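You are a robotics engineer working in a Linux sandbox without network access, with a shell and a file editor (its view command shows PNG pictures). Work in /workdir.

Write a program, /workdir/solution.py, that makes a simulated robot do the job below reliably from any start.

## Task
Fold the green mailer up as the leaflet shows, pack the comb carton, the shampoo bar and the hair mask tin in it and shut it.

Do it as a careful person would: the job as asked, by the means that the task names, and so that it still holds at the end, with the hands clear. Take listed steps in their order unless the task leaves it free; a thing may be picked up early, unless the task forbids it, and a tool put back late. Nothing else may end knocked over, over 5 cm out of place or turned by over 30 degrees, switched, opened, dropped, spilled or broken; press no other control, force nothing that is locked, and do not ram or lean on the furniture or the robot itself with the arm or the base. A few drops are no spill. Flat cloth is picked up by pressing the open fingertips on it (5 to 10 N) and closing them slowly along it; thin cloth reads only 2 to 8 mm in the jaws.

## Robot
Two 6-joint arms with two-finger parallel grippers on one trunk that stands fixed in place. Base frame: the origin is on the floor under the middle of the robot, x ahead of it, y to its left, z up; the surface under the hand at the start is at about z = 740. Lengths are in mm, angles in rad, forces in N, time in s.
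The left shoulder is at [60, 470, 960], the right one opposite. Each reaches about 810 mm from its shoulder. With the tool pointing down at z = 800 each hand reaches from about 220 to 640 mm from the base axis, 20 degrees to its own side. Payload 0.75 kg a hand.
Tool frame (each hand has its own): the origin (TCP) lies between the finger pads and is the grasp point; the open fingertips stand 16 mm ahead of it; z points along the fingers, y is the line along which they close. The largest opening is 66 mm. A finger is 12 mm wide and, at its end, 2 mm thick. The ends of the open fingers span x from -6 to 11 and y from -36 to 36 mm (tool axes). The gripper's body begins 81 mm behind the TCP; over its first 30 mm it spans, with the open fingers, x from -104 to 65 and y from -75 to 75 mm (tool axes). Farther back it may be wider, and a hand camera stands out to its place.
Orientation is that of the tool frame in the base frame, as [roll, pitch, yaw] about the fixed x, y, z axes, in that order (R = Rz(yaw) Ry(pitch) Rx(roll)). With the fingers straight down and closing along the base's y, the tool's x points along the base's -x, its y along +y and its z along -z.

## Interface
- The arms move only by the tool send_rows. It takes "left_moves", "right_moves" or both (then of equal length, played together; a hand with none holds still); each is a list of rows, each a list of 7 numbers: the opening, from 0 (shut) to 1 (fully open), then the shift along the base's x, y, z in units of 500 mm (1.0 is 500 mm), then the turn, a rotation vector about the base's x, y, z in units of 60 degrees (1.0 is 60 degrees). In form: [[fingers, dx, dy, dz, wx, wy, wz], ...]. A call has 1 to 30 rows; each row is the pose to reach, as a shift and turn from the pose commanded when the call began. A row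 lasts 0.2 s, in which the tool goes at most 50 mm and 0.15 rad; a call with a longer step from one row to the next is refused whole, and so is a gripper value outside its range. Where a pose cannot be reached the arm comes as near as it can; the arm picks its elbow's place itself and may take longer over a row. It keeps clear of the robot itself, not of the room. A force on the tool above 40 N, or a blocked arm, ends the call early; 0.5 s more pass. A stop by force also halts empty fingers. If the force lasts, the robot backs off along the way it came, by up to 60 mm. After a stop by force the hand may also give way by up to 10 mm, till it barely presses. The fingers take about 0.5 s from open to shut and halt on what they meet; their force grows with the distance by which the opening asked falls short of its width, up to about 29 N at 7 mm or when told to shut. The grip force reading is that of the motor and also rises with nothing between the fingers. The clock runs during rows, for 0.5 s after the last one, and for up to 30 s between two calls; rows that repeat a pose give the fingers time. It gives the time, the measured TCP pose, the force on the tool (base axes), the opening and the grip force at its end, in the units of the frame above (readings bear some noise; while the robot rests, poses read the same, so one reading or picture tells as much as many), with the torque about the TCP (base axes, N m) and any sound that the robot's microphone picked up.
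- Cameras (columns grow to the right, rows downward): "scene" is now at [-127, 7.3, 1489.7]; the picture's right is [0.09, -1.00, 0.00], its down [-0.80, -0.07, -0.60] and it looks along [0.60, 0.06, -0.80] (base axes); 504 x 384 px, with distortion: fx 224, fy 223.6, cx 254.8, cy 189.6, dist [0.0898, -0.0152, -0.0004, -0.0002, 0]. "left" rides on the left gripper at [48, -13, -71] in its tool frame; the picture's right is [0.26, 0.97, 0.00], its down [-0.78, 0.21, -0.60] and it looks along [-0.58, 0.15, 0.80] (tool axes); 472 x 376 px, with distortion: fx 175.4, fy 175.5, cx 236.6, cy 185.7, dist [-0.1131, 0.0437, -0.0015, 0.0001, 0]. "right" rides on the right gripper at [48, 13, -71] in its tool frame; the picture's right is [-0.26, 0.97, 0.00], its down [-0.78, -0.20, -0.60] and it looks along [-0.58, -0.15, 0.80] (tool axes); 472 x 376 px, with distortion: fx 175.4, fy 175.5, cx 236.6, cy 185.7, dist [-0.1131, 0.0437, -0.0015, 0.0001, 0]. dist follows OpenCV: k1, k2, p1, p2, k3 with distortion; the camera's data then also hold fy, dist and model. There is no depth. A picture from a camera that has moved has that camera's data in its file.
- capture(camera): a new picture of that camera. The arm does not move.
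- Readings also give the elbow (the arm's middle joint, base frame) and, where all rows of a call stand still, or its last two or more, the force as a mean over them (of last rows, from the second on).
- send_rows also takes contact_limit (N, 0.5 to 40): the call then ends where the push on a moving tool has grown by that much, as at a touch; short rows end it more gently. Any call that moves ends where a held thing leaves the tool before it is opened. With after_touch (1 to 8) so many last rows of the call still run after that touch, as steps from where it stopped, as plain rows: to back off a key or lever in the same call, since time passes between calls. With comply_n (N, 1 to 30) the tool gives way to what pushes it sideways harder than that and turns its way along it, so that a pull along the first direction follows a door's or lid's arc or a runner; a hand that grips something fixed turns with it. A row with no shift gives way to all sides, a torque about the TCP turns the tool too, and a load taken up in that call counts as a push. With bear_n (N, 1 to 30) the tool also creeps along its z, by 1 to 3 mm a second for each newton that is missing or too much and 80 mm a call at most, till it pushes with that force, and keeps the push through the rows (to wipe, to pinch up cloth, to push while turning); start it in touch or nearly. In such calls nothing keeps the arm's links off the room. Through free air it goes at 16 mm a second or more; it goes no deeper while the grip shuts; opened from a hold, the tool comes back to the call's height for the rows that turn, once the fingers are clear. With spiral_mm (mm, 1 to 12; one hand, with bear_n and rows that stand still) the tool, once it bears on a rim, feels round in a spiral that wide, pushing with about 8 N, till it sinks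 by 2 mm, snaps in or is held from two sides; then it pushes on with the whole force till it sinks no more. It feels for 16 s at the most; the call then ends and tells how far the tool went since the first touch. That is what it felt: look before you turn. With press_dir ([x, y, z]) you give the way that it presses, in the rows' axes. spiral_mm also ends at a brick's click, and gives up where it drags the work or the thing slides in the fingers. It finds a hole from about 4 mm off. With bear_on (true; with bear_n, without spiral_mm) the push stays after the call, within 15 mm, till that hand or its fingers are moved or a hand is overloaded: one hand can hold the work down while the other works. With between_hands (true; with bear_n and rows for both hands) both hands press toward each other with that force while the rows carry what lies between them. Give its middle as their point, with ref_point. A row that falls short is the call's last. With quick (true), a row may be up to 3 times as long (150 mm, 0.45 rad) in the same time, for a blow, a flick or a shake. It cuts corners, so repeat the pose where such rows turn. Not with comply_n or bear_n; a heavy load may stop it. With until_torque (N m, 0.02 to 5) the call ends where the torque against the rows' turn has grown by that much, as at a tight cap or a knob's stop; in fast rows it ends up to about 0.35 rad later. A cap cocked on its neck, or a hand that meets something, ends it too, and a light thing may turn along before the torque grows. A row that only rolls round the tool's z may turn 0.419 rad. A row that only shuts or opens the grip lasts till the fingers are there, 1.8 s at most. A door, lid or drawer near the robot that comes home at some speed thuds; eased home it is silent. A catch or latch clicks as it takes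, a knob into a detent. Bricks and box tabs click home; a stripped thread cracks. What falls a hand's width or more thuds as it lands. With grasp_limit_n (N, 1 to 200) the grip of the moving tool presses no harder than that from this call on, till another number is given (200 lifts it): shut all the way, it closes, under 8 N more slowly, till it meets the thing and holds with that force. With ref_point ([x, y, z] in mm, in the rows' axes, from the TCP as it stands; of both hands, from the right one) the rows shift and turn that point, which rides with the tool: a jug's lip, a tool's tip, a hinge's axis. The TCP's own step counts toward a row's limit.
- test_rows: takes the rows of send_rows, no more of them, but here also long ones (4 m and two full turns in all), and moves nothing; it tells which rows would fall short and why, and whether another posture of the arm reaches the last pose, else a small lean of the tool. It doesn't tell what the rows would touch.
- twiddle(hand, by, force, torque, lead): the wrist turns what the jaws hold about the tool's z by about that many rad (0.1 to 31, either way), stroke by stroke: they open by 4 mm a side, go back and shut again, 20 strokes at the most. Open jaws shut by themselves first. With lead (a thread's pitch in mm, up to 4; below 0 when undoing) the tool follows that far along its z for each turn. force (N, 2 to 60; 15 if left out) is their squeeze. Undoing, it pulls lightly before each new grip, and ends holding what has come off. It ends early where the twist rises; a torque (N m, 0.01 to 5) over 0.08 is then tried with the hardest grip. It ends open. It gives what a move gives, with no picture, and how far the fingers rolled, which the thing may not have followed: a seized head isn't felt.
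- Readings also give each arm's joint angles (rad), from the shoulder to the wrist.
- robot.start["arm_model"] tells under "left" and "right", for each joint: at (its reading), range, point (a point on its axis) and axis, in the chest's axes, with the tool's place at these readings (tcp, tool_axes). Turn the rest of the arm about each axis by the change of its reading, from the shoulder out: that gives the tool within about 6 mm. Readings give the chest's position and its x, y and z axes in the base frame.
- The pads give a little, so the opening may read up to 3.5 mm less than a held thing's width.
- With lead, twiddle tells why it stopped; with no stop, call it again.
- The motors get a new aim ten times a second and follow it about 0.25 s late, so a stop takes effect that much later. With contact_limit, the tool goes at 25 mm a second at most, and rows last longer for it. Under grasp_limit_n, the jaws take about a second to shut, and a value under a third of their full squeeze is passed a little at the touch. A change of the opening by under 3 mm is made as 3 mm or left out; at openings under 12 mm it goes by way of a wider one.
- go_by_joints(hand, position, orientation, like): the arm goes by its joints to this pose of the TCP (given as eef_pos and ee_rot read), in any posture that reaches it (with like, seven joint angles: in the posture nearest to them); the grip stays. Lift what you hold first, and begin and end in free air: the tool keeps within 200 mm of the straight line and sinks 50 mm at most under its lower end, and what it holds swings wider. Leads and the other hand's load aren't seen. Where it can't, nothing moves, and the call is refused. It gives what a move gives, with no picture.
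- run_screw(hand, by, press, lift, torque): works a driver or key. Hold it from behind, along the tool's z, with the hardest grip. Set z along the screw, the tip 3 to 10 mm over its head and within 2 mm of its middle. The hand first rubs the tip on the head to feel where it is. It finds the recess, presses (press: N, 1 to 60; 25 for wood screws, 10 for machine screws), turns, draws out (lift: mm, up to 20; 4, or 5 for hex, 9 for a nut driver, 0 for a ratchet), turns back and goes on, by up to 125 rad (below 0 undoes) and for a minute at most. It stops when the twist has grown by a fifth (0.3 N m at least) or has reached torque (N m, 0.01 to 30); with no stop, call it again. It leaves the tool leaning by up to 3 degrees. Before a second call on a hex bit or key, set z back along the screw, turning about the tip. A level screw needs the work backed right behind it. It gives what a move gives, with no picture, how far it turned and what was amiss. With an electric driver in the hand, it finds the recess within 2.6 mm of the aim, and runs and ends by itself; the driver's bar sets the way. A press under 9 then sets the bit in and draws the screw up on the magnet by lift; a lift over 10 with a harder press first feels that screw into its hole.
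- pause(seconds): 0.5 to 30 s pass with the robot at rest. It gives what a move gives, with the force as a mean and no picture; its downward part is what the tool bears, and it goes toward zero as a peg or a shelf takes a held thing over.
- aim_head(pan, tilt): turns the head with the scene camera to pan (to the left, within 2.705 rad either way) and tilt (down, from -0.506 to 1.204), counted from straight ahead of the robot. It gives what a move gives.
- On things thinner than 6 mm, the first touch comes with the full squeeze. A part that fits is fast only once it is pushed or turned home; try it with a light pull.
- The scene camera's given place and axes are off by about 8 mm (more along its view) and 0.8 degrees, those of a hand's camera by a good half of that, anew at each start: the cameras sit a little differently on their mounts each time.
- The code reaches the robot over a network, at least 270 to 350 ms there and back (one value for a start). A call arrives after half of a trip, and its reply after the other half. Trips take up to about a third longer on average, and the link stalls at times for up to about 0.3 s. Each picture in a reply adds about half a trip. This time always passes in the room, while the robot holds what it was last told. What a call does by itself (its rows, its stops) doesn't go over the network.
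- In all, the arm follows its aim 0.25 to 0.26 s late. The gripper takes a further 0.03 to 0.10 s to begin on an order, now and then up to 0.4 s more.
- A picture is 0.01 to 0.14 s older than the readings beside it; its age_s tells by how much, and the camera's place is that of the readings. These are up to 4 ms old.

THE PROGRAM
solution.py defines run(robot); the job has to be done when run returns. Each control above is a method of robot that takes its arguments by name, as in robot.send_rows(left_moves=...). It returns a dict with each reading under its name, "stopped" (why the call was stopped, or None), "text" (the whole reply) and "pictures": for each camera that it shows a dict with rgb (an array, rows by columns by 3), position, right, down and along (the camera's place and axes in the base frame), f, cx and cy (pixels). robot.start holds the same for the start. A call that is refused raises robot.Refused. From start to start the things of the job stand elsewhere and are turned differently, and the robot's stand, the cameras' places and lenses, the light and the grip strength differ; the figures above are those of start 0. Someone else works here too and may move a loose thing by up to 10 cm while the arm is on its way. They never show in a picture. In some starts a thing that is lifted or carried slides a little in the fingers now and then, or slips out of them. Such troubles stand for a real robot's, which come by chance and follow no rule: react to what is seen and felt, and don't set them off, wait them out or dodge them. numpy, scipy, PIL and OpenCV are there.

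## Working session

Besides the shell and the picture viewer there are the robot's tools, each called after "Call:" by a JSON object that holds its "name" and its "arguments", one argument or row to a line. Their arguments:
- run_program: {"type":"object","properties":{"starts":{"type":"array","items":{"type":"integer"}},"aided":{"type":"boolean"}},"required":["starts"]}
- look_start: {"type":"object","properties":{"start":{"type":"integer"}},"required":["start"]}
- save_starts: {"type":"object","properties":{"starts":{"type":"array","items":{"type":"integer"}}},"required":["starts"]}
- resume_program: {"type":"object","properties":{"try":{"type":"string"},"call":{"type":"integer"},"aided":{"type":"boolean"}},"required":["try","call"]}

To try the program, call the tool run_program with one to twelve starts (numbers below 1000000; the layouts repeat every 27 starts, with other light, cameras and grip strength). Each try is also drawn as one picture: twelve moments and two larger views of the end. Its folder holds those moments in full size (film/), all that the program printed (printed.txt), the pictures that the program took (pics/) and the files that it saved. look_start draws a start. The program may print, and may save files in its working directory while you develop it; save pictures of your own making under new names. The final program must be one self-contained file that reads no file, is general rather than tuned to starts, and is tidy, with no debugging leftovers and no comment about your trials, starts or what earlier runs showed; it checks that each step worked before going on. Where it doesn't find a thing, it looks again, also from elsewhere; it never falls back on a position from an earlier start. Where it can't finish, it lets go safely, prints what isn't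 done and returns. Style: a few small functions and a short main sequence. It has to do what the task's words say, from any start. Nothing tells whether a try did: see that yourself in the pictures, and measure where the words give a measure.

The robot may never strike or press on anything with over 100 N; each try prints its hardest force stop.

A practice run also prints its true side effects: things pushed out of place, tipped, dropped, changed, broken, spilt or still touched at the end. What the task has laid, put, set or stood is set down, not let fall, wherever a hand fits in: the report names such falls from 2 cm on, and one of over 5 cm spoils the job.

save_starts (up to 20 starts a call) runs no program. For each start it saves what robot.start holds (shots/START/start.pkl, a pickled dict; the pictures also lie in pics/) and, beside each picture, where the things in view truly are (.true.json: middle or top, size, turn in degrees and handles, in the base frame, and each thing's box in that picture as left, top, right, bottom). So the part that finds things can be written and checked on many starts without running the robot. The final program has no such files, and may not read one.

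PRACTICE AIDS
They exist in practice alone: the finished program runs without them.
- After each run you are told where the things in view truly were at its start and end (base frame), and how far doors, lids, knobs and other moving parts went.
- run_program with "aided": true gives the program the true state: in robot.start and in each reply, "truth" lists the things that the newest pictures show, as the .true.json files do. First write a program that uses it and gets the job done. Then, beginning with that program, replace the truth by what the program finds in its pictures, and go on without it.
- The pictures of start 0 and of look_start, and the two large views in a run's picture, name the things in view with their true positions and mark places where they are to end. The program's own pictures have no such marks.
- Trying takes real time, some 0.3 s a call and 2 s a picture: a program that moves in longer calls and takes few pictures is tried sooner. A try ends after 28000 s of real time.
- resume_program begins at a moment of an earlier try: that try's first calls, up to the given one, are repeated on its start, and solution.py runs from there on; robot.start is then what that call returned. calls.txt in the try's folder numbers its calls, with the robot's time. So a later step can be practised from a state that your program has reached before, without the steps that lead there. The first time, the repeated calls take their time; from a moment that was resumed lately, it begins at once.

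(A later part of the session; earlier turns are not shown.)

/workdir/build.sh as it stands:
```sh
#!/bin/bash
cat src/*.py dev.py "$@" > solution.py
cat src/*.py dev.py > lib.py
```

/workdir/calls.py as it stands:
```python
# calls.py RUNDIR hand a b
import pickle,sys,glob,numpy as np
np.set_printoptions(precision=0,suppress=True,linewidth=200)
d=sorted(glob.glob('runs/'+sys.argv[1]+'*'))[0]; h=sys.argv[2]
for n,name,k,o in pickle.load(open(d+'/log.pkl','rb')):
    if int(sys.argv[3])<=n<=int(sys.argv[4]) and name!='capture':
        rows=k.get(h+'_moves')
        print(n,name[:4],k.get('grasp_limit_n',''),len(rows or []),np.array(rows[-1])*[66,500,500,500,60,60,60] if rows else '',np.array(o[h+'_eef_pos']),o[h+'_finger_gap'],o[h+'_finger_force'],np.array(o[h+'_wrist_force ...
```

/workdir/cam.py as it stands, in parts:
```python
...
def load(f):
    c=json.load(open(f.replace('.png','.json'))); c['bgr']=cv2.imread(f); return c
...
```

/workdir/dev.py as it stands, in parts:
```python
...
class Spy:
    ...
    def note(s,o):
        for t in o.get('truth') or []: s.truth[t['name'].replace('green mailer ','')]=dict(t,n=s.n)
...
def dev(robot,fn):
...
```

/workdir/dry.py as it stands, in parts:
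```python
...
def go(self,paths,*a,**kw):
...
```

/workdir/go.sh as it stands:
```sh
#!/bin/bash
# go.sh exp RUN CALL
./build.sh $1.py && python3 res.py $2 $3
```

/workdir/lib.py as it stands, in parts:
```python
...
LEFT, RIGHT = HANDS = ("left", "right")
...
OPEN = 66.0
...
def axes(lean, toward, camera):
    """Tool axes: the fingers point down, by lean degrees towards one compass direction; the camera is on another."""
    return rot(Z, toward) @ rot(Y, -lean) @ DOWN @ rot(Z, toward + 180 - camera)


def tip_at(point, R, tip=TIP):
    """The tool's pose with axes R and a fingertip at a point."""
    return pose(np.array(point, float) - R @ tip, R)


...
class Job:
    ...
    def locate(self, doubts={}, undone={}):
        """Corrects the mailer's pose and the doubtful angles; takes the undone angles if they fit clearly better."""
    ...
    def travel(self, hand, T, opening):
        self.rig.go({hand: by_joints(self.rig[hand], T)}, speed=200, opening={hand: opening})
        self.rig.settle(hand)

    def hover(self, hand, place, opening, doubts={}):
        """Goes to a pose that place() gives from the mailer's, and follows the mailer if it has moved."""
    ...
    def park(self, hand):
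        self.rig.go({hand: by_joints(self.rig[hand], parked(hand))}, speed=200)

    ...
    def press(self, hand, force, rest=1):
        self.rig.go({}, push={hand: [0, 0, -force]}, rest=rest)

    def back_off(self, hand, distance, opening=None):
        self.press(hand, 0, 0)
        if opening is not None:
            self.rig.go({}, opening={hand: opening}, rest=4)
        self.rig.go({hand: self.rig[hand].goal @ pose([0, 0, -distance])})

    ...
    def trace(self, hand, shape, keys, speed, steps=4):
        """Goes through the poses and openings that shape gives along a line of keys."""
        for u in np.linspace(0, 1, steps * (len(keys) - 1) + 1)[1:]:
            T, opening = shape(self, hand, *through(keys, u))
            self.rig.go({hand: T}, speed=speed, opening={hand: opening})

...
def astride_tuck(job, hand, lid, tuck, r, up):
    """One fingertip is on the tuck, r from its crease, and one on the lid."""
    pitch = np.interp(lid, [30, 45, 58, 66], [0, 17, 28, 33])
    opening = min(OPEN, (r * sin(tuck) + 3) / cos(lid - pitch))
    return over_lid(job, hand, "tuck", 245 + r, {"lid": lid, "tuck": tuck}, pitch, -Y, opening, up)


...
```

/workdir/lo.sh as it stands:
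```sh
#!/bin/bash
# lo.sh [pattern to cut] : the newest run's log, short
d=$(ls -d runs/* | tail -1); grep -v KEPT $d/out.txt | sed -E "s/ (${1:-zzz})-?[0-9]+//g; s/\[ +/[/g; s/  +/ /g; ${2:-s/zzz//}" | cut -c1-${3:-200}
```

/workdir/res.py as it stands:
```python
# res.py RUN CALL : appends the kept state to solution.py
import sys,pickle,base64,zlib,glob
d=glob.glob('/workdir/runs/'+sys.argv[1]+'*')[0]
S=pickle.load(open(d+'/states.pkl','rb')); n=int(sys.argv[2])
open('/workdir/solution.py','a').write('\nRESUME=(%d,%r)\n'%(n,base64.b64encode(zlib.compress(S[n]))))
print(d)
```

```bash
cd /workdir; python3 an.py; grep -n 'shut_lid' runs/080_start116/out.txt | head -1; sed -n '/>> shut$/,$p' runs/080_start116/out.txt | grep -v KEPT | sed -E 's/ (lfe|rfe|lbe|rbe|LI|RI|LO|RO|LT|RT)-?[0-9]+//g; s/ [LR]tab[^ ]*//g; s/\[ +/[/g; s/  +/ /g' | cut -c1-220
```

```text
080_start116 ph:_ ph:18 rfw:54 rfw:91 fls:92/90 fbe:102/85 fls:81/_ {163 mv15 fit0.70 err1} ls:63/_ {177 mv2 fit0.44 err2} ls:80/_ {183 mv0 fit0.43 err2} fbe:89/89 ls:89/66 ls:89/80 {242 mv12 fit0.55 err1} sl:-1/62/99/98 comb[1 -2 11] t0 sham[0 -2 29] t0 hair[0 0 48] t0 A+.19 sl:51/54/98/98 
  FALSE shut_lid
   sl:51/54/98/98 {324 mv56 fit0.44 err4} sl:51/65/98/98 e:51/65/90/90/87/_/98/98 972s clicks ['170', '170', '222', '222'] ['fold_wing right@281', 'fold_wing left@295', 'shut_lid@303', 'shut_lid@312']
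080_start122 ph:_ ph:17 rfw:65 rfw:92 fls:92/92 fbe:105/88 fls:81/90 ls:66/_ {172 mv1 fit0.46 err1} ls:82/_ {175 mv0 fit0.47 err1} {179 mv1 fit0.49 err1} fbe:89/89 ls:91/69 ls:91/81 sl:_/63/99/99 comb[-1 -6 11] t0 sham[0 -4 29] t0 hair[0 0 48] t0 sl:91/88/98/_ e:91/_/89/_/90/91/98/99 947s clicks ['167', '167'] 
080_start123 ph:_ ph:20 rfw:62 rfw:91 fls:92/91 fbe:105/87 fls:82/91 ls:65/_ ls:80/_ fbe:89/89 ls:90/66 ls:90/80 sl:-1/62/98/98 comb[0 -6 11] t0 sham[0 -1 29] t0 hair[0 -1 48] t0 sl:91/88/98/_ e:91/_/89/_/89/89/98/98 941s clicks ['167', '167', '214', '214'] 
080_start124 ph:_ ph:16 rfw:63 rfw:91 fls:92/91 fbe:105/88 fls:81/90 ls:66/_ {165 mv1 fit0.48 err1} ls:80/_ {168 mv0 fit0.48 err1} fbe:89/89 ls:87/69 ls:87/81 {233 mv14 fit0.61 err1} sl:-1/63/99/98 comb[1 -8 11] t0 sham[0 -1 29] t0 hair[0 0 48] t0 sl:91/88/99/_ e:91/_/89/_/86/90/99/98 940s clicks ['161', '161', '212', '212'] 
080_start125 ph:_ ph:20 rfw:64 rfw:92 fls:92/91 fbe:105/88 fls:81/91 ls:66/_ ls:80/_ {167 mv0 fit0.49 err1} fbe:89/86 ls:90/68 ls:90/81 sl:_/63/99/99 comb[-1 -4 11] t0 sham[0 1 29] t0 hair[0 1 48] t0 sl:91/88/99/_ e:91/_/89/_/88/90/99/98 912s clicks ['160', '160', '204', '204'] 
080_start126 ph:_ ph:19 rfw:67 rfw:92 fls:92/92 fbe:103/87 fls:79/91 ls:62/_ ls:81/_ {181 mv0 fit0.49 err1} fbe:89/90 ls:90/66 ls:90/80 sl:-1/62/98/98 comb[1 -9 11] t0 sham[0 -2 29] t0 hair[0 -1 48] t0 sl:91/88/98/_ e:91/_/89/_/89/89/98/98 917s clicks ['172', '172', '220', '220'] 
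128:>> shut_lid
>> shut
 [276] moved [-1. 0.5 0.7] fit0.63 err[-2.9 1. 1.1]
[276 779s] hold_wall box[419, -29, 741] -84 t0 | F89 B89 lid-1 lw-1 comb[0 -3 11] t0 sham[0 -2 29] t0 hair[0 0 48] t0 | l [-88 -58 112] e[0 0 0] F[-6 14 2] g36
>> crease_tuck
>> fold_wing right
 [291] moved [0.8 7.2 0.4] fit0.50 err[1.5 3.9 0.5]
[291 853s] hold_wall box[423, -25, 741] -83 t0 | F89 B89 rw98 tuck62 comb[2 -2 11] t0 sham[0 -2 29] t0 hair[0 0 48] t0 | r [87 -67 112] e[0 0 0] F[-6 -10 2] g36
 [294] moved [0.6 -2.5 -0.3] fit0.53 err[2.1 1.4 0.2]
[294 856s] hold_wall box[423, -25, 741] -83 t0 | F89 B89 rw98 tuck62 comb[2 -2 11] t0 sham[0 -2 29] t0 hair[0 0 48] t0 | r [89 -57 112] e[0 0 0] F[-8 -10 2] g36
>> fold_wing left
>> shut_lid
 [305] moved [5.5 4. 0.9] fit0.68 err[4.9 0.8 2.1] tuck 63(62) lid 1(-1)
[305 904s] shut_lid box[428, -27, 741] -84 t0 | F89 B89 lid-1 lw99 rw98 tuck62 comb[1 -2 11] t0 sham[0 -2 29] t0 hair[0 0 48] t0 | l [-235 -39 121] e[0 0 0] F[6 -1 2] g66
 [312] moved [0.1 8.2 -0.1] fit0.77 err[4.8 -0.1 1. ] lid 54(52) tuck 53(54) ALT +0.19 lid54 tuck53
[312 933s] shut_lid box[437, -26, 741] -83 t0 | F91 B91 lid51 lw98 rw98 tuck54 comb[1 -3 11] t0 sham[0 -2 29] t0 | l [-236 -47 121] e[0 1 0] F[0 0 0] g66
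FALSE shut_lid
>> shut_lid
 [314] moved [-0.1 0.1 0.1] fit0.79 err[4.7 0. 1.1] tuck 51(54) lid 55(52)
[314 933s] shut_lid box[437, -26, 741] -83 t0 | F91 B91 lid51 lw98 rw98 tuck54 comb[1 -3 11] t0 sham[0 -2 29] t0 | l [-235 -47 121] e[0 1 0] F[0 0 0] g66
 [324] moved [-12. 55.5 10.3] fit0.44 err[4.3 -2.7 -0.6] lid 91(51) tuck 89(65) ALT -0.01 lid45 tuck66
[324 962s] shut_lid box[492, -6, 741] -71 t0 | F90 B90 lid51 lw98 rw98 tuck65 | l [-238 -61 121] e[0 1 0] F[0 0 -1] g66
[328 972s] end box[492, -6, 741] -71 t0 | F90 B90 lid51 lw98 rw98 tuck65
```

View /workdir/runs/080_start116/film.png

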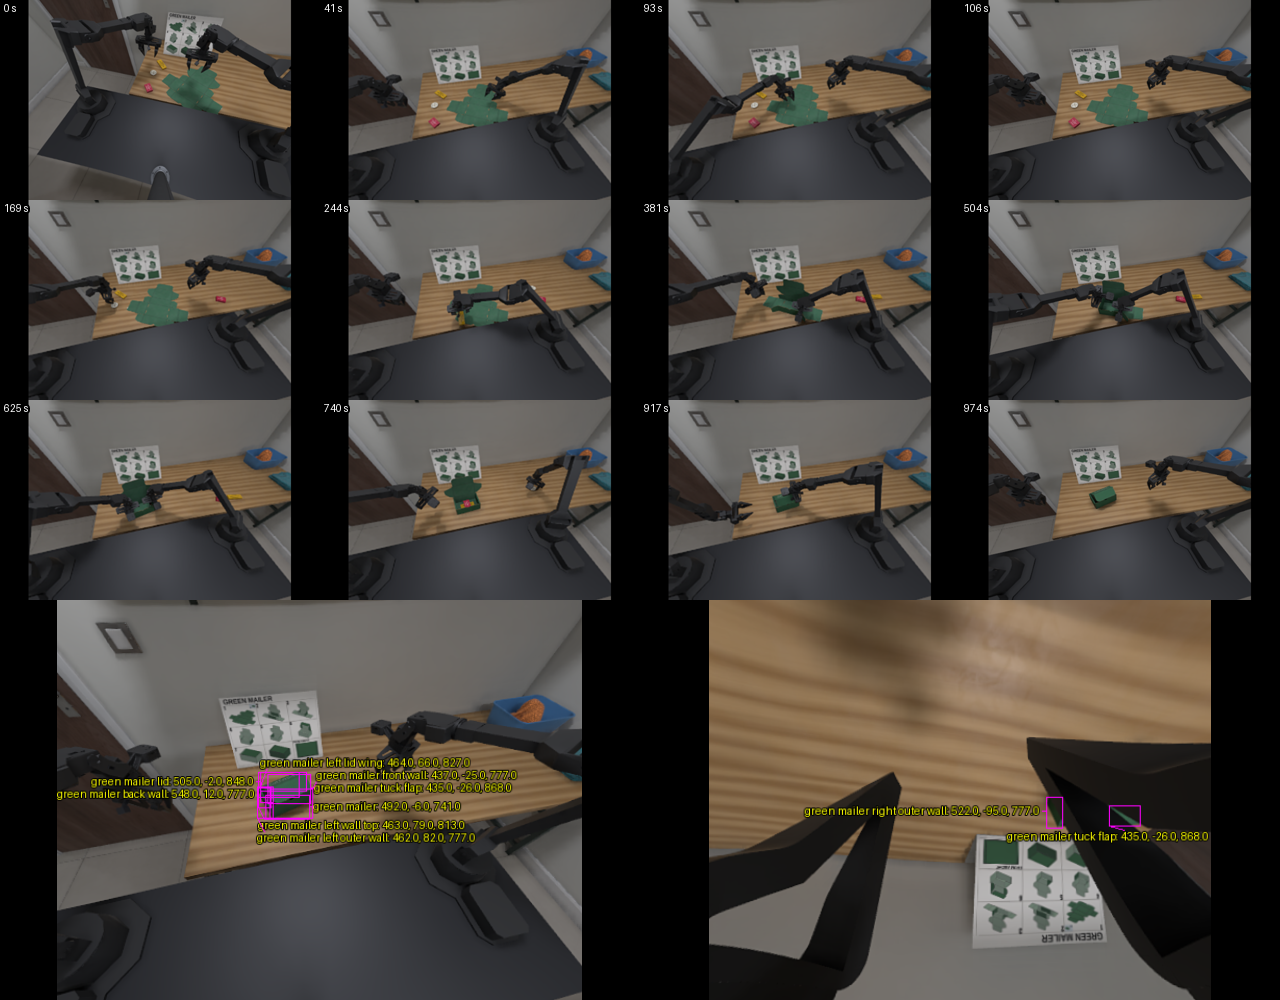

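```bash
cd /workdir; cat > e53.py <<'EOF'
def main(rig,j):
    job=j
    job.locate({"tuck": 4, "lid": 4})
    lid, tuck = np.clip(job.angles.get("lid", 0), 0, 58), job.angles["tuck"]
    keys = [(max(lid, key[0]), *key[1:]) for key in (
        (0, tuck, 46, 30), (0, tuck, 46, 0), (5, 95, 44, 0), (15, 124, 41, 0), (30, 126, 38, 0), (45, 126, 38, 0),
        (58, 126, 38, 0), (66, 124, 37, 0))]
    job.travel(RIGHT, *astride_tuck(job, RIGHT, *keys[0]))
    job.trace(RIGHT, astride_tuck, keys[:2], 50)
    job.press(RIGHT, 5)
    for a,b in zip(keys[1:],keys[2:]):
        job.trace(RIGHT, astride_tuck, [a,b], 40); job.note(str(b),LEFT)
    job.press(RIGHT, 5, 7)
    job.trace(RIGHT, on_lid, [(66, 33, 40, 0), (68, 10, OPEN, 0)], 40); job.note('on',LEFT)
    job.trace(RIGHT, on_lid, [(68, 10, OPEN, 0), (79, 10, OPEN, 0)], 30, 8); job.note('79',LEFT)
    job.trace(RIGHT, on_lid, [(79, 10, OPEN, 0), (90, 10, OPEN, 0)], 30, 8); job.note('90',LEFT)
def run(robot): dev(robot,main)
EOF
./go.sh e53 080_start116 303; grep -a 'heard' runs/080_start122/printed.txt | cut -c1-150; python3 - <<'EOF'
import pickle
L=pickle.load(open('/workdir/runs/080_start122/log.pkl','rb'))
for n,name,k,o in L:
    if 'heard' in o.get('text','') : print(n,name,[l for l in o['text'].splitlines() if 'heard' in l])
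EOF
sed -n '/>> lock_side right/,/>> press_side/p' runs/080_start122/out.txt | cut -c1-200
```

```text
/workdir/runs/080_start116
   [167] ['heard: click, click']
167 send_rows ['heard: click, click']
214 go_by_joints ['heard: click, click']
>> lock_side right
KEPT at call 204
   [208] moved [-3.  -0.4  1. ] fit0.95 err[1.3 1.6 0.1] B 88(?) RO 90(90) RT 67(69) RI 17(14)
[208 605s] lock_side box[389, 24, 741] -78 t0 | F90 lfe89 rfe90 lbe89 rbe90 LO90 LT91 LI89 RO90 RT69 RI13 Ltab86.5/2.3 | l [-91 -11  20] e[-3  1 -2] F[-5  8 10] g8 | r [ 70 -22  68] e[2 1 1] F[-11 -13
   [222] moved [ 0.6 -0.   0.7] fit0.73 err[ 0.5 -0.2 -0.2] B 90(?) RO 90(90) RT 85(81) RI 95(98) ALT -0.18 RO49 RT43 RI72
[222 637s] lock_side box[391, 23, 741] -77 t0 | lfe89 rfe89 lbe89 rbe89 LO90 LT91 LI89 RO89 RT81 RI98 Ltab86.5/2.4 Rtab85.2/3.6 | l [-91  -9  20] e[-2  1 -2] F[0 1 1] g8 | r [ 85 -10 104] e[0 0 0] F[1
>> press_side right
```

Call:
{"name": "resume_program", "arguments": {
  "try": "runs/080_start116",
  "call": 303,
  "aided": true
}}

```text
start 116: the program ran to its end; ended at 937 s after 21 calls; force stops 0; side effects: order box lid is still touched; picture: runs/081_start116/film.png
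truly, at the start (base frame, mm): green mailer middle [353.0, -99.0, 741.0], turned -116.0 degrees; comb carton middle [586.0, 181.0, 748.0], turned -138.0 degrees; green mailer inside top [357.0, -101.0, 743.0], turned -116.0 degrees; shampoo bar middle [316.0, 224.0, 750.0], turned 36.0 degrees; hair mask tin middle [472.0, 226.0, 749.0], turned 7.0 degrees; green mailer left inner wall middle [445.0, 85.0, 741.0], turned to 0.0 degrees (shut 90.0, open 0.0); green mailer front wall middle [269.0, -57.0, 741.0], turned to 0.0 degrees (shut 90.0, open 0.0); green mailer left outer wall middle [411.0, 16.0, 741.0], turned to -0.0 degrees (shut 90.0, open 0.0); green mailer back wall middle [438.0, -141.0, 741.0], turned to -0.0 degrees (shut 90.0, open 0.0); green mailer left front ear middle [322.0, 46.0, 741.0], turned to -0.0 degrees (shut 90.0, open 0.0); green mailer left wall top middle [428.0, 51.0, 741.0], turned to 0.0 degrees (shut 90.0, open 0.0); green mailer left back ear middle [488.0, -36.0, 741.0], turned to 0.0 degrees (shut 90.0, open 0.0); green mailer right outer wall middle [296.0, -215.0, 741.0], turned to -0.0 degrees (shut 90.0, open 0.0); green mailer right front ear middle [218.0, -162.0, 741.0], turned to -0.0 degrees (shut 90.0, open 0.0); green mailer right back ear middle [385.0, -245.0, 741.0], turned to 0.0 degrees (shut 90.0, open 0.0); green mailer right wall top middle [278.0, -249.0, 741.0], turned to 0.0 degrees (shut 90.0, open 0.0)
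truly, at the end (base frame, mm): green mailer middle [436.0, -28.0, 741.0], turned -84.0 degrees; green mailer front wall middle [377.0, -34.0, 777.0], turned to 89.3 degrees (shut 90.0, open 0.0); green mailer tuck flap middle [380.0, -34.0, 776.0], turned to 88.4 degrees (shut 90.0, open 0.0); green mailer lid middle [437.0, -28.0, 810.0], turned to 91.2 degrees (shut 90.0, open 0.0); green mailer right front ear middle [413.0, -121.0, 776.0], turned to 89.5 degrees (shut 90.0, open 0.0); green mailer right wall top middle [445.0, -118.0, 812.0], turned to 91.6 degrees (shut 90.0, open 0.0); green mailer right lid wing middle [445.0, -106.0, 784.0], turned to 98.7 degrees (shut 90.0, open 0.0); green mailer right inner wall middle [445.0, -114.0, 777.0], turned to 87.8 degrees (shut 90.0, open 0.0); green mailer right outer wall middle [446.0, -121.0, 777.0], turned to 89.6 degrees (shut 90.0, open 0.0); green mailer back wall middle [494.0, -23.0, 777.0], turned to 91.1 degrees (shut 90.0, open 0.0); green mailer left wall top middle [427.0, 61.0, 813.0], turned to 87.9 degrees (shut 90.0, open 0.0); green mailer left inner wall middle [428.0, 58.0, 778.0], turned to 91.5 degrees (shut 90.0, open 0.0); green mailer left outer wall middle [427.0, 65.0, 777.0], turned to 89.6 degrees (shut 90.0, open 0.0); mailer leaflet middle [827.0, -9.0, 873.0], turned -90.0 degrees
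truly, parts that move: green mailer left inner wall turns from 90 (shut) to 0 (open) degrees: 0 at the start, 0 to 110.7 on the way, 91.5 at the end; green mailer front wall turns from 90 (shut) to 0 (open) degrees: 0 at the start, 0 to 152.3 on the way, 89.3 at the end; green mailer left outer wall turns from 90 (shut) to 0 (open) degrees: -0 at the start, -0 to 90.3 on the way, 89.6 at the end; green mailer back wall turns from 90 (shut) to 0 (open) degrees: -0 at the start, -0.6 to 92.3 on the way, 91.1 at the end; green mailer left front ear turns from 90 (shut) to 0 (open) degrees: -0 at the start, -46.3 to 123.1 on the way, 89.5 at the end; green mailer left wall top turns from 90 (shut) to 0 (open) degrees: 0 at the start, 0 to 97.3 on the way, 87.9 at the end; green mailer left back ear turns from 90 (shut) to 0 (open) degrees: 0 at the start, 0 to 102.9 on the way, 89.5 at the end; green mailer right outer wall turns from 90 (shut) to 0 (open) degrees: -0 at the start, -0.3 to 90.3 on the way, 89.6 at the end
```

```bash
cd /workdir; ./lo.sh 'lfe|rfe|lbe|rbe|LI|RI|LO|RO|LT|RT' 's/ [LR]tab[^ ]*//g; s/(comb|sham|hair)\[[^]]*\] t0//g; s/\| l [^|]*//'; python3 calls.py 080_start116 right 305 312 | cut -c1-220; python3 - <<'EOF'
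import pickle
L=pickle.load(open('/workdir/runs/080_start122/log.pkl','rb'))
for n,name,k,o in L:
    if 209<=n<=222: print(n,name,len(k.get('right_moves',[])),k.get('grasp_limit_n'),o.get('stopped'),o.get('t'),[l for l in o['text'].splitlines() if 'heard' in l])
EOF
```

```text
 [305] moved [5.5 4. 0.9] fit0.68 err[4.9 0.8 2.1] tuck 63(62) lid 1(-1)
[305 904s] main box[428, -27, 741] -84 t0 | F89 B89 lid-1 lw99 rw98 tuck62    
[308 913s] (5, 95, 44, 0) box[428, -27, 741] -84 t0 | B89 lid4 lw99 rw98 tuck97    | r [22 30 180] e[2 -2 -3] F[21 17 5] g47
[310 915s] (15, 124, 41, 0) box[428, -27, 741] -84 t0 | B90 lid10 lw99 rw98 tuck114    | r [22 21 164] e[2 -1 8] F[16 11 9] g40
[312 918s] (30, 126, 38, 0) box[428, -27, 741] -84 t0 | F89 B90 lid20 lw99 rw98 tuck114    | r [21 6 153] e[1 1 13] F[12 7 11] g41
[314 921s] (45, 126, 38, 0) box[433, -24, 741] -83 t0 | F89 B90 lid43 lw99 rw98 tuck114    | r [18 -15 128] e[-2 -4 4] F[9 10 4] g39
[316 923s] (58, 126, 38, 0) box[438, -25, 741] -83 t0 | F89 B91 lid60 lw98 rw98 tuck111    | r [21 -24 105] e[1 -3 -1] F[8 11 0] g39
[318 925s] (66, 124, 37, 0) box[439, -26, 741] -83 t0 | F89 B91 lid70 lw98 rw98 tuck107    | r [22 -27 90] e[2 -3 -5] F[2 5 6] g39
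[320 930s] on box[437, -28, 741] -84 t0 | F89 B91 lid70 lw98 rw98 tuck103    | r [24 -44 94] e[4 -2 -6] F[-10 -10 1] g66
[322 933s] 79 box[436, -28, 741] -84 t0 | F89 B91 lid80 lw98 rw98 tuck97    | r [23 -49 80] e[3 -2 -5] F[3 2 7] g66
[324 936s] 90 box[436, -28, 741] -84 t0 | F89 B91 lid91 lw98 rw98 tuck88    | r [24 -51 67] e[4 -2 -4] F[4 4 7] g66
306 send  17 [ 44. 132. 297.  17.   8.  -5.  73.] [473. -51. 996.] 43.7 0.0 [-22. -19.  -9.] 
307 send  30 [  39.  -69.   -8. -125.    4.  -25.    0.] [406. -59. 868.] 39.5 2.6 [10.  9.  3.] 
308 send  30 [ 66. -29.  -6. -58.  -4.  16.   0.] [380. -64. 829.] 65.7 0.1 [ 2.  0. 14.] 
309 send  30 [  66.    1. -197.  152.   -2.    9.  -49.] [ 378. -259.  963.] 65.9 0.2 [11.  8.  0.] 
310 send  5 [ 66. -35. -86.  13.  -2.   3. -25.] [ 344. -344.  982.] 65.9 0.0 [10.  6.  1.] 
209 send_rows 28 None stopped in row 28 (right hand): the held thing left the tool; the commanded pose is now the measured one 614.3 []
210 go_by_joints 0 None None 615.5 []
211 go_by_joints 0 None None 616.7 []
212 send_rows 1 None None 617.9 []
213 send_rows 4 200 stopped in row 4 (right hand): the held thing left the tool; the commanded pose is now the measured one 620.1 []
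214 go_by_joints 0 None None 621.3 ['heard: click, click']
215 go_by_joints 0 None None 622.4 []
216 send_rows 1 200 None 623.5 []
217 send_rows 7 200 None 626.0 []
218 send_rows 8 None None 628.5 []
219 send_rows 11 200 None 632.0 []
220 send_rows 21 None None 637.0 []
221 capture 0 None None None []
222 capture 0 None None None []
```

```bash
cd /workdir; grep -h 'lid 66 124' runs/07*/out.txt | sed -E 's/ (lfe|rfe|lbe|rbe|LI|RI|LO|RO|LT|RT)-?[0-9]+//g; s/ [LR]tab[^ ]*//g; s/(comb|sham|hair)\[[^]]*\] t0//g; s/\| l [^|]*//; s/  +/ /g' | cut -c1-200; cat > e54.py <<'EOF'
def main(rig,j):
    j.note('x',LEFT,RIGHT)
def run(robot): dev(robot,main)
EOF
./go.sh e54 080_start116 303
```

```text
[370 912s] lid 66 124 box[437, -20, 741] -90 t0 | F89 B91 lid70 lw96 rw96 tuck108 | r [ 21 -27 90] e[ 1 -2 -5] F[2 3 7] g39
[369 874s] lid 66 124 box[432, -16, 741] -90 t0 | F89 B91 lid73 lw96 rw96 tuck104 | r [ 23 -27 88] e[ 2 -3 -7] F[1 4 7] g40
[397 958s] lid 66 124 box[425, -18, 741] -87 t0 | F89 B91 lid72 lw96 rw96 tuck104 | r [ 22 -27 89] e[ 2 -2 -6] F[2 3 6] g39
[348 911s] lid 66 124 box[443, -13, 741] -86 t0 | F90 B91 lid73 lw96 rw96 tuck102 | r [ 23 -27 88] e[ 3 -2 -7] F[1 0 8] g41
[337 905s] lid 66 124 box[441, -13, 742] -87 t0 | F89 lid74 lw96 rw95 tuck101 | r [ 23 -25 89] e[ 3 -1 -6] F[3 2 7] g39
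[349 912s] lid 66 124 box[436, -17, 741] -85 t0 | F89 B90 lid72 lw98 rw98 tuck102 | r [ 22 -26 89] e[ 2 -2 -5] F[1 2 6] g39
[342 908s] lid 66 124 box[435, -24, 741] -80 t0 | F89 B91 lid73 lw98 rw98 tuck103 | r [ 22 -28 88] e[ 2 -3 -7] F[3 4 7] g38
[347 898s] lid 66 124 box[438, -32, 741] -86 t0 | F89 B91 lid74 lw98 rw99 tuck101 | r [ 23 -28 87] e[ 3 -3 -8] F[ 1 -1 4] g40
/workdir/runs/080_start116
```

Call:
{"name": "resume_program", "arguments": {
  "try": "runs/080_start116",
  "call": 307,
  "aided": true
}}

```text
start 116: the program ran to its end; ended at 918 s after 2 calls; force stops 0; side effects: order box lid is still touched; order box flap is still touched; picture: runs/082_start116/film.png
truly, at the start (base frame, mm): green mailer middle [353.0, -99.0, 741.0], turned -116.0 degrees; comb carton middle [586.0, 181.0, 748.0], turned -138.0 degrees; green mailer inside top [357.0, -101.0, 743.0], turned -116.0 degrees; shampoo bar middle [316.0, 224.0, 750.0], turned 36.0 degrees; hair mask tin middle [472.0, 226.0, 749.0], turned 7.0 degrees; green mailer left inner wall middle [445.0, 85.0, 741.0], turned to 0.0 degrees (shut 90.0, open 0.0); green mailer front wall middle [269.0, -57.0, 741.0], turned to 0.0 degrees (shut 90.0, open 0.0); green mailer left outer wall middle [411.0, 16.0, 741.0], turned to -0.0 degrees (shut 90.0, open 0.0); green mailer back wall middle [438.0, -141.0, 741.0], turned to -0.0 degrees (shut 90.0, open 0.0); green mailer left front ear middle [322.0, 46.0, 741.0], turned to -0.0 degrees (shut 90.0, open 0.0); green mailer left wall top middle [428.0, 51.0, 741.0], turned to 0.0 degrees (shut 90.0, open 0.0); green mailer left back ear middle [488.0, -36.0, 741.0], turned to 0.0 degrees (shut 90.0, open 0.0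); green mailer right outer wall middle [296.0, -215.0, 741.0], turned to -0.0 degrees (shut 90.0, open 0.0); green mailer right front ear middle [218.0, -162.0, 741.0], turned to -0.0 degrees (shut 90.0, open 0.0); green mailer right back ear middle [385.0, -245.0, 741.0], turned to 0.0 degrees (shut 90.0, open 0.0); green mailer right wall top middle [278.0, -249.0, 741.0], turned to 0.0 degrees (shut 90.0, open 0.0)
truly, at the end (base frame, mm): green mailer middle [442.0, -23.0, 741.0], turned -81.0 degrees; comb carton middle [438.0, -25.0, 751.0], turned 99.0 degrees; green mailer tuck flap middle [394.0, -31.0, 844.0], turned to 104.4 degrees (shut 90.0, open 0.0); green mailer lid middle [451.0, -22.0, 844.0], turned to 56.3 degrees (shut 90.0, open 0.0); green mailer right lid wing middle [449.0, -101.0, 821.0], turned to 98.7 degrees (shut 90.0, open 0.0); green mailer right wall top middle [456.0, -113.0, 812.0], turned to 91.5 degrees (shut 90.0, open 0.0); green mailer front wall middle [383.0, -33.0, 777.0], turned to 89.6 degrees (shut 90.0, open 0.0); green mailer right inner wall middle [455.0, -109.0, 777.0], turned to 87.9 degrees (shut 90.0, open 0.0); green mailer right outer wall middle [457.0, -116.0, 777.0], turned to 89.6 degrees (shut 90.0, open 0.0); green mailer left lid wing middle [425.0, 53.0, 822.0], turned to 98.9 degrees (shut 90.0, open 0.0); green mailer back wall middle [499.0, -14.0, 777.0], turned to 91.1 degrees (shut 90.0, open 0.0); green mailer left wall top middle [428.0, 66.0, 813.0], turned to 87.9 degrees (shut 90.0, open 0.0); green mailer left outer wall middle [427.0, 69.0, 777.0], turned to 89.6 degrees (shut 90.0, open 0.0); mailer leaflet middle [827.0, -9.0, 873.0], turned -90.0 degrees
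truly, parts that move: green mailer left inner wall turns from 90 (shut) to 0 (open) degrees: 0 at the start, 0 to 91.6 on the way, 91.6 at the end; green mailer front wall turns from 90 (shut) to 0 (open) degrees: 0 at the start, 0 to 89.6 on the way, 89.6 at the end; green mailer left outer wall turns from 90 (shut) to 0 (open) degrees: -0 at the start, -0 to 89.6 on the way, 89.6 at the end; green mailer back wall turns from 90 (shut) to 0 (open) degrees: -0 at the start, -0 to 91.1 on the way, 91.1 at the end; green mailer left front ear turns from 90 (shut) to 0 (open) degrees: -0 at the start, -0 to -0 on the way, -0 at the end; green mailer left wall top turns from 90 (shut) to 0 (open) degrees: 0 at the start, 0 to 87.9 on the way, 87.9 at the end; green mailer left back ear turns from 90 (shut) to 0 (open) degrees: 0 at the start, 0 to 0 on the way, 0 at the end; green mailer right outer wall turns from 90 (shut) to 0 (open) degrees: -0 at the start, -0 to 89.6 on the way, 89.6 at the end
```

```bash
cd /workdir; cat > e55.py <<'EOF'
def astride(job, hand, lid, tuck, r, up, less):
    T,o=astride_tuck(job,hand,lid,tuck,r,up)
    return T,o-less
def main(rig,j):
    job=j
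    job.locate({"tuck": 4, "lid": 4})
    tuck = job.angles["tuck"]
    keys = [(0, tuck, 46, 30,0), (0, tuck, 46, 0,0), (5, 95, 44, 0,0), (15, 124, 41, 0,4), (30, 126, 38, 0,9), (45, 126, 38, 4,9),
        (55, 126, 38, 4,9), (66, 124, 37, 2,6)]
    job.travel(RIGHT, *astride(job, RIGHT, *keys[0]))
    job.trace(RIGHT, astride, keys[:2], 50)
    job.press(RIGHT, 5)
    job.trace(RIGHT, astride, keys[1:-1], 40); job.note('55',LEFT)
    job.trace(RIGHT, astride, keys[-2:], 40); job.note('66',LEFT)
    job.trace(RIGHT, on_lid, [(66, 33, 40, 0), (68, 10, OPEN, 0)], 40)
    job.trace(RIGHT, on_lid, [(68, 10, OPEN, 0), (90, 10, OPEN, 0)], 30, 8)
    job.press(RIGHT, 12, 8)
    job.press(RIGHT, 0)
    job.trace(RIGHT, on_lid, [(90, 10, OPEN, 0), (90, 10, OPEN, 60)], 40, 1)
    job.park(RIGHT); job.note('end',LEFT,'scene')
def run(robot): dev(robot,main)
EOF
./go.sh e55 080_start116 303; cat > ll.sh <<'EOF'
./lo.sh 'lfe|rfe|lbe|rbe|LI|RI|LO|RO|LT|RT' 's/ [LR]tab[^ ]*//g; s/(comb|sham|hair)\[[^]]*\] t0//g; s/  +/ /g'
EOF
chmod +x ll.sh
```

```text
/workdir/runs/080_start116
```

Call:
{"name": "resume_program", "arguments": {
  "try": "runs/080_start116",
  "call": 303,
  "aided": true
}}

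```text
start 116: the program ran to its end; ended at 934 s after 12 calls; force stops 0; side effects: none; picture: runs/083_start116/film.png
truly, at the start (base frame, mm): green mailer middle [353.0, -99.0, 741.0], turned -116.0 degrees; comb carton middle [586.0, 181.0, 748.0], turned -138.0 degrees; green mailer inside top [357.0, -101.0, 743.0], turned -116.0 degrees; shampoo bar middle [316.0, 224.0, 750.0], turned 36.0 degrees; hair mask tin middle [472.0, 226.0, 749.0], turned 7.0 degrees; green mailer left inner wall middle [445.0, 85.0, 741.0], turned to 0.0 degrees (shut 90.0, open 0.0); green mailer front wall middle [269.0, -57.0, 741.0], turned to 0.0 degrees (shut 90.0, open 0.0); green mailer left outer wall middle [411.0, 16.0, 741.0], turned to -0.0 degrees (shut 90.0, open 0.0); green mailer back wall middle [438.0, -141.0, 741.0], turned to -0.0 degrees (shut 90.0, open 0.0); green mailer left front ear middle [322.0, 46.0, 741.0], turned to -0.0 degrees (shut 90.0, open 0.0); green mailer left wall top middle [428.0, 51.0, 741.0], turned to 0.0 degrees (shut 90.0, open 0.0); green mailer left back ear middle [488.0, -36.0, 741.0], turned to 0.0 degrees (shut 90.0, open 0.0); green mailer right outer wall middle [296.0, -215.0, 741.0], turned to -0.0 degrees (shut 90.0, open 0.0); green mailer right front ear middle [218.0, -162.0, 741.0], turned to -0.0 degrees (shut 90.0, open 0.0); green mailer right back ear middle [385.0, -245.0, 741.0], turned to 0.0 degrees (shut 90.0, open 0.0); green mailer right wall top middle [278.0, -249.0, 741.0], turned to 0.0 degrees (shut 90.0, open 0.0)
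truly, at the end (base frame, mm): green mailer left wall top middle [427.0, 61.0, 813.0], turned to 87.9 degrees (shut 90.0, open 0.0); green mailer left outer wall middle [427.0, 65.0, 777.0], turned to 89.6 degrees (shut 90.0, open 0.0); green mailer lid middle [436.0, -28.0, 810.0], turned to 91.2 degrees (shut 90.0, open 0.0); green mailer front wall middle [377.0, -34.0, 777.0], turned to 89.3 degrees (shut 90.0, open 0.0); green mailer right wall top middle [445.0, -118.0, 812.0], turned to 91.5 degrees (shut 90.0, open 0.0); green mailer right outer wall middle [445.0, -121.0, 777.0], turned to 89.6 degrees (shut 90.0, open 0.0); green mailer right inner wall middle [444.0, -114.0, 777.0], turned to 87.9 degrees (shut 90.0, open 0.0)
truly, parts that move: green mailer left inner wall turns from 90 (shut) to 0 (open) degrees: 0 at the start, 0 to 91.6 on the way, 91.6 at the end; green mailer front wall turns from 90 (shut) to 0 (open) degrees: 0 at the start, 0 to 89.5 on the way, 89.3 at the end; green mailer left outer wall turns from 90 (shut) to 0 (open) degrees: -0 at the start, -0 to 89.6 on the way, 89.6 at the end; green mailer back wall turns from 90 (shut) to 0 (open) degrees: -0 at the start, -0 to 91.1 on the way, 91.1 at the end; green mailer left front ear turns from 90 (shut) to 0 (open) degrees: -0 at the start, -0 to -0 on the way, -0 at the end; green mailer left wall top turns from 90 (shut) to 0 (open) degrees: 0 at the start, 0 to 87.9 on the way, 87.9 at the end; green mailer left back ear turns from 90 (shut) to 0 (open) degrees: 0 at the start, 0 to 0 on the way, 0 at the end; green mailer right outer wall turns from 90 (shut) to 0 (open) degrees: -0 at the start, -0 to 89.6 on the way, 89.6 at the end
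```

```bash
cd /workdir; ./ll.sh
```

```text
 [305] moved [5.5 4. 0.8] fit0.68 err[5. 0.7 2. ] tuck 63(62) lid 1(-1)
[305 904s] main box[428, -27, 741] -84 t0 | F89 B89 lid-1 lw99 rw98 tuck62 | l [-235 -39 121] e[0 0 0] F[6 -1 2] g66
[309 918s] 55 box[441, -25, 741] -83 t0 | F89 B91 lid58 lw98 rw98 tuck110 | l [-235 -39 121] e[0 1 0] F[0 0 0] g66 | r [20 -22 112] e[0 -4 -2] F[9 10 0] g31
[311 921s] 66 box[441, -26, 741] -83 t0 | F89 B91 lid70 lw98 rw98 tuck109 | l [-235 -39 121] e[0 1 0] F[0 0 1] g66 | r [23 -27 92] e[2 -2 -5] F[2 4 7] g32
[315 933s] end box[436, -28, 741] -84 t0 | F89 B91 lid91 lw98 tuck88 | l [-235 -39 121] e[0 1 0] F[0 -1 0] g66
```

```bash
cd /workdir; cat > e56.py <<'EOF'
def steady(job,out=0):
    return job.box @ tip_at([-89, -25, 73+out], axes(50, 0, 270))
def main(rig,j):
    job=j
    job.hover(LEFT, lambda: steady(job,35), 0, {"tuck": 4, "lid": 4})
    rig.go({LEFT: steady(job)}, speed=40); job.press(LEFT,15,3)
    tuck = job.angles["tuck"]
    keys = [(0, tuck, 46, 30), (0, tuck, 46, 0), (5, 95, 44, 0), (15, 124, 41, 0), (30, 126, 38, 0), (45, 126, 38, 4),
        (55, 126, 38, 4), (66, 124, 37, 2)]
    job.travel(RIGHT, *astride_tuck(job, RIGHT, *keys[0])); job.note('0',LEFT)
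    job.trace(RIGHT, astride_tuck, keys[:2], 50)
    job.press(RIGHT, 5)
    job.trace(RIGHT, astride_tuck, keys[1:-1], 40); job.note('55',LEFT,'scene')
    job.trace(RIGHT, astride_tuck, keys[-2:], 40); job.note('66',LEFT,'scene')
    job.back_off(LEFT,90)
    job.trace(RIGHT, on_lid, [(66, 33, 40, 0), (68, 10, OPEN, 0)], 40)
    job.trace(RIGHT, on_lid, [(68, 10, OPEN, 0), (90, 10, OPEN, 0)], 30, 8)
    job.press(RIGHT, 12, 8)
    job.press(RIGHT, 0)
    job.trace(RIGHT, on_lid, [(90, 10, OPEN, 0), (90, 10, OPEN, 60)], 40, 1)
    job.park(RIGHT); job.note('end',LEFT,'scene')
def run(robot): dev(robot,main)
EOF
python3 dry.py e56.py 080_start116 303; ./go.sh e56 080_start116 303
```

```text
   16s 55 {'r.fing-tuck': 0, 'r.fing-lid': 0, 'r.rail-tuck': 0, 'r.cam-tuck': 0} 
   28s end {'r.rail-tuck': 0, 'r.fing-right wing': 1, 'r.rail-right wing': 0, 'r.fing-tuck': 0} 
0 rows time 28
/workdir/runs/080_start116
```

Call:
{"name": "resume_program", "arguments": {
  "try": "runs/080_start116",
  "call": 303,
  "aided": true
}}

```text
start 116: the program ran to its end; ended at 944 s after 16 calls; force stops 0; side effects: none; picture: runs/084_start116/film.png
truly, at the start (base frame, mm): green mailer middle [353.0, -99.0, 741.0], turned -116.0 degrees; comb carton middle [586.0, 181.0, 748.0], turned -138.0 degrees; green mailer inside top [357.0, -101.0, 743.0], turned -116.0 degrees; shampoo bar middle [316.0, 224.0, 750.0], turned 36.0 degrees; hair mask tin middle [472.0, 226.0, 749.0], turned 7.0 degrees; green mailer left inner wall middle [445.0, 85.0, 741.0], turned to 0.0 degrees (shut 90.0, open 0.0); green mailer front wall middle [269.0, -57.0, 741.0], turned to 0.0 degrees (shut 90.0, open 0.0); green mailer left outer wall middle [411.0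, 16.0, 741.0], turned to -0.0 degrees (shut 90.0, open 0.0); green mailer back wall middle [438.0, -141.0, 741.0], turned to -0.0 degrees (shut 90.0, open 0.0); green mailer left front ear middle [322.0, 46.0, 741.0], turned to -0.0 degrees (shut 90.0, open 0.0); green mailer left wall top middle [428.0, 51.0, 741.0], turned to 0.0 degrees (shut 90.0, open 0.0); green mailer left back ear middle [488.0, -36.0, 741.0], turned to 0.0 degrees (shut 90.0, open 0.0); green mailer right outer wall middle [296.0, -215.0, 741.0], turned to -0.0 degrees (shut 90.0, open 0.0); green mailer right front ear middle [218.0, -162.0, 741.0], turned to -0.0 degrees (shut 90.0, open 0.0); green mailer right back ear middle [385.0, -245.0, 741.0], turned to 0.0 degrees (shut 90.0, open 0.0); green mailer right wall top middle [278.0, -249.0, 741.0], turned to 0.0 degrees (shut 90.0, open 0.0)
truly, at the end (base frame, mm): green mailer left wall top middle [419.0, 62.0, 813.0], turned to 87.9 degrees (shut 90.0, open 0.0); green mailer left outer wall middle [419.0, 66.0, 777.0], turned to 89.6 degrees (shut 90.0, open 0.0); green mailer left lid wing middle [422.0, 50.0, 784.0], turned to 98.8 degrees (shut 90.0, open 0.0); green mailer lid middle [431.0, -27.0, 810.0], turned to 91.2 degrees (shut 90.0, open 0.0); green mailer tuck flap middle [375.0, -34.0, 776.0], turned to 88.4 degrees (shut 90.0, open 0.0); green mailer front wall middle [372.0, -35.0, 777.0], turned to 89.3 degrees (shut 90.0, open 0.0); green mailer right wall top middle [442.0, -116.0, 812.0], turned to 91.5 degrees (shut 90.0, open 0.0); green mailer right inner wall middle [442.0, -113.0, 777.0], turned to 87.9 degrees (shut 90.0, open 0.0); green mailer right outer wall middle [442.0, -120.0, 777.0], turned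 to 89.6 degrees (shut 90.0, open 0.0)
truly, parts that move: green mailer left inner wall turns from 90 (shut) to 0 (open) degrees: 0 at the start, 0 to 91.6 on the way, 91.6 at the end; green mailer front wall turns from 90 (shut) to 0 (open) degrees: 0 at the start, 0 to 89.5 on the way, 89.3 at the end; green mailer left outer wall turns from 90 (shut) to 0 (open) degrees: -0 at the start, -0 to 90.3 on the way, 89.6 at the end; green mailer back wall turns from 90 (shut) to 0 (open) degrees: -0 at the start, -0 to 89.7 on the way, 89.7 at the end; green mailer left front ear turns from 90 (shut) to 0 (open) degrees: -0 at the start, -0 to -0 on the way, -0 at the end; green mailer left wall top turns from 90 (shut) to 0 (open) degrees: 0 at the start, 0 to 87.9 on the way, 87.9 at the end; green mailer left back ear turns from 90 (shut) to 0 (open) degrees: 0 at the start, 0 to 0 on the way, 0 at the end; green mailer right outer wall turns from 90 (shut) to 0 (open) degrees: -0 at the start, -0 to 89.6 on the way, 89.6 at the end
```

```bash
cd /workdir; ./ll.sh; ls runs/084*/pics
```

```text
 [306] moved [1.3 2.9 0.4] fit0.54 err[0.8 -0.4 1.6] tuck 63(62) lid 1(-1)
[306 910s] main box[428, -27, 741] -84 t0 | F89 B89 lid-1 lw99 rw98 tuck62 | l [-91 -28 107] e[0 0 0] F[-10 10 5] g0
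[308 917s] 0 box[428, -27, 741] -84 t0 | F89 B89 lid-1 lw99 rw98 tuck62 | l [-90 -26 72] e[-1 -1 -1] F[3 0 20] g0
[312 926s] 55 box[430, -26, 741] -82 t0 | F89 lid53 lw99 rw98 tuck114 | l [-92 -26 72] e[-2 -1 -1] F[0 1 12] g0 | r [21 -22 116] e[1 -3 2] F[6 8 4] g39
[315 929s] 66 box[432, -25, 741] -82 t0 | F89 lid70 lw98 rw98 tuck110 | l [-92 -26 72] e[-2 -1 -1] F[-1 1 11] g0 | r [22 -29 90] e[1 -4 -7] F[-1 1 4] g40
[319 943s] end box[431, -27, 741] -83 t0 | F89 lid91 lw98 rw98 tuck88 | l [-160 -26 129] e[-2 -1 -1] F[6 -5 -6] g0
358_left.json
358_left.png
359_right.json
359_right.png
361_left.json
361_left.png
364_left.json
364_left.png
365_scene.json
365_scene.png
367_left.json
367_left.png
368_scene.json
368_scene.png
371_left.json
371_left.png
372_scene.json
372_scene.png
```

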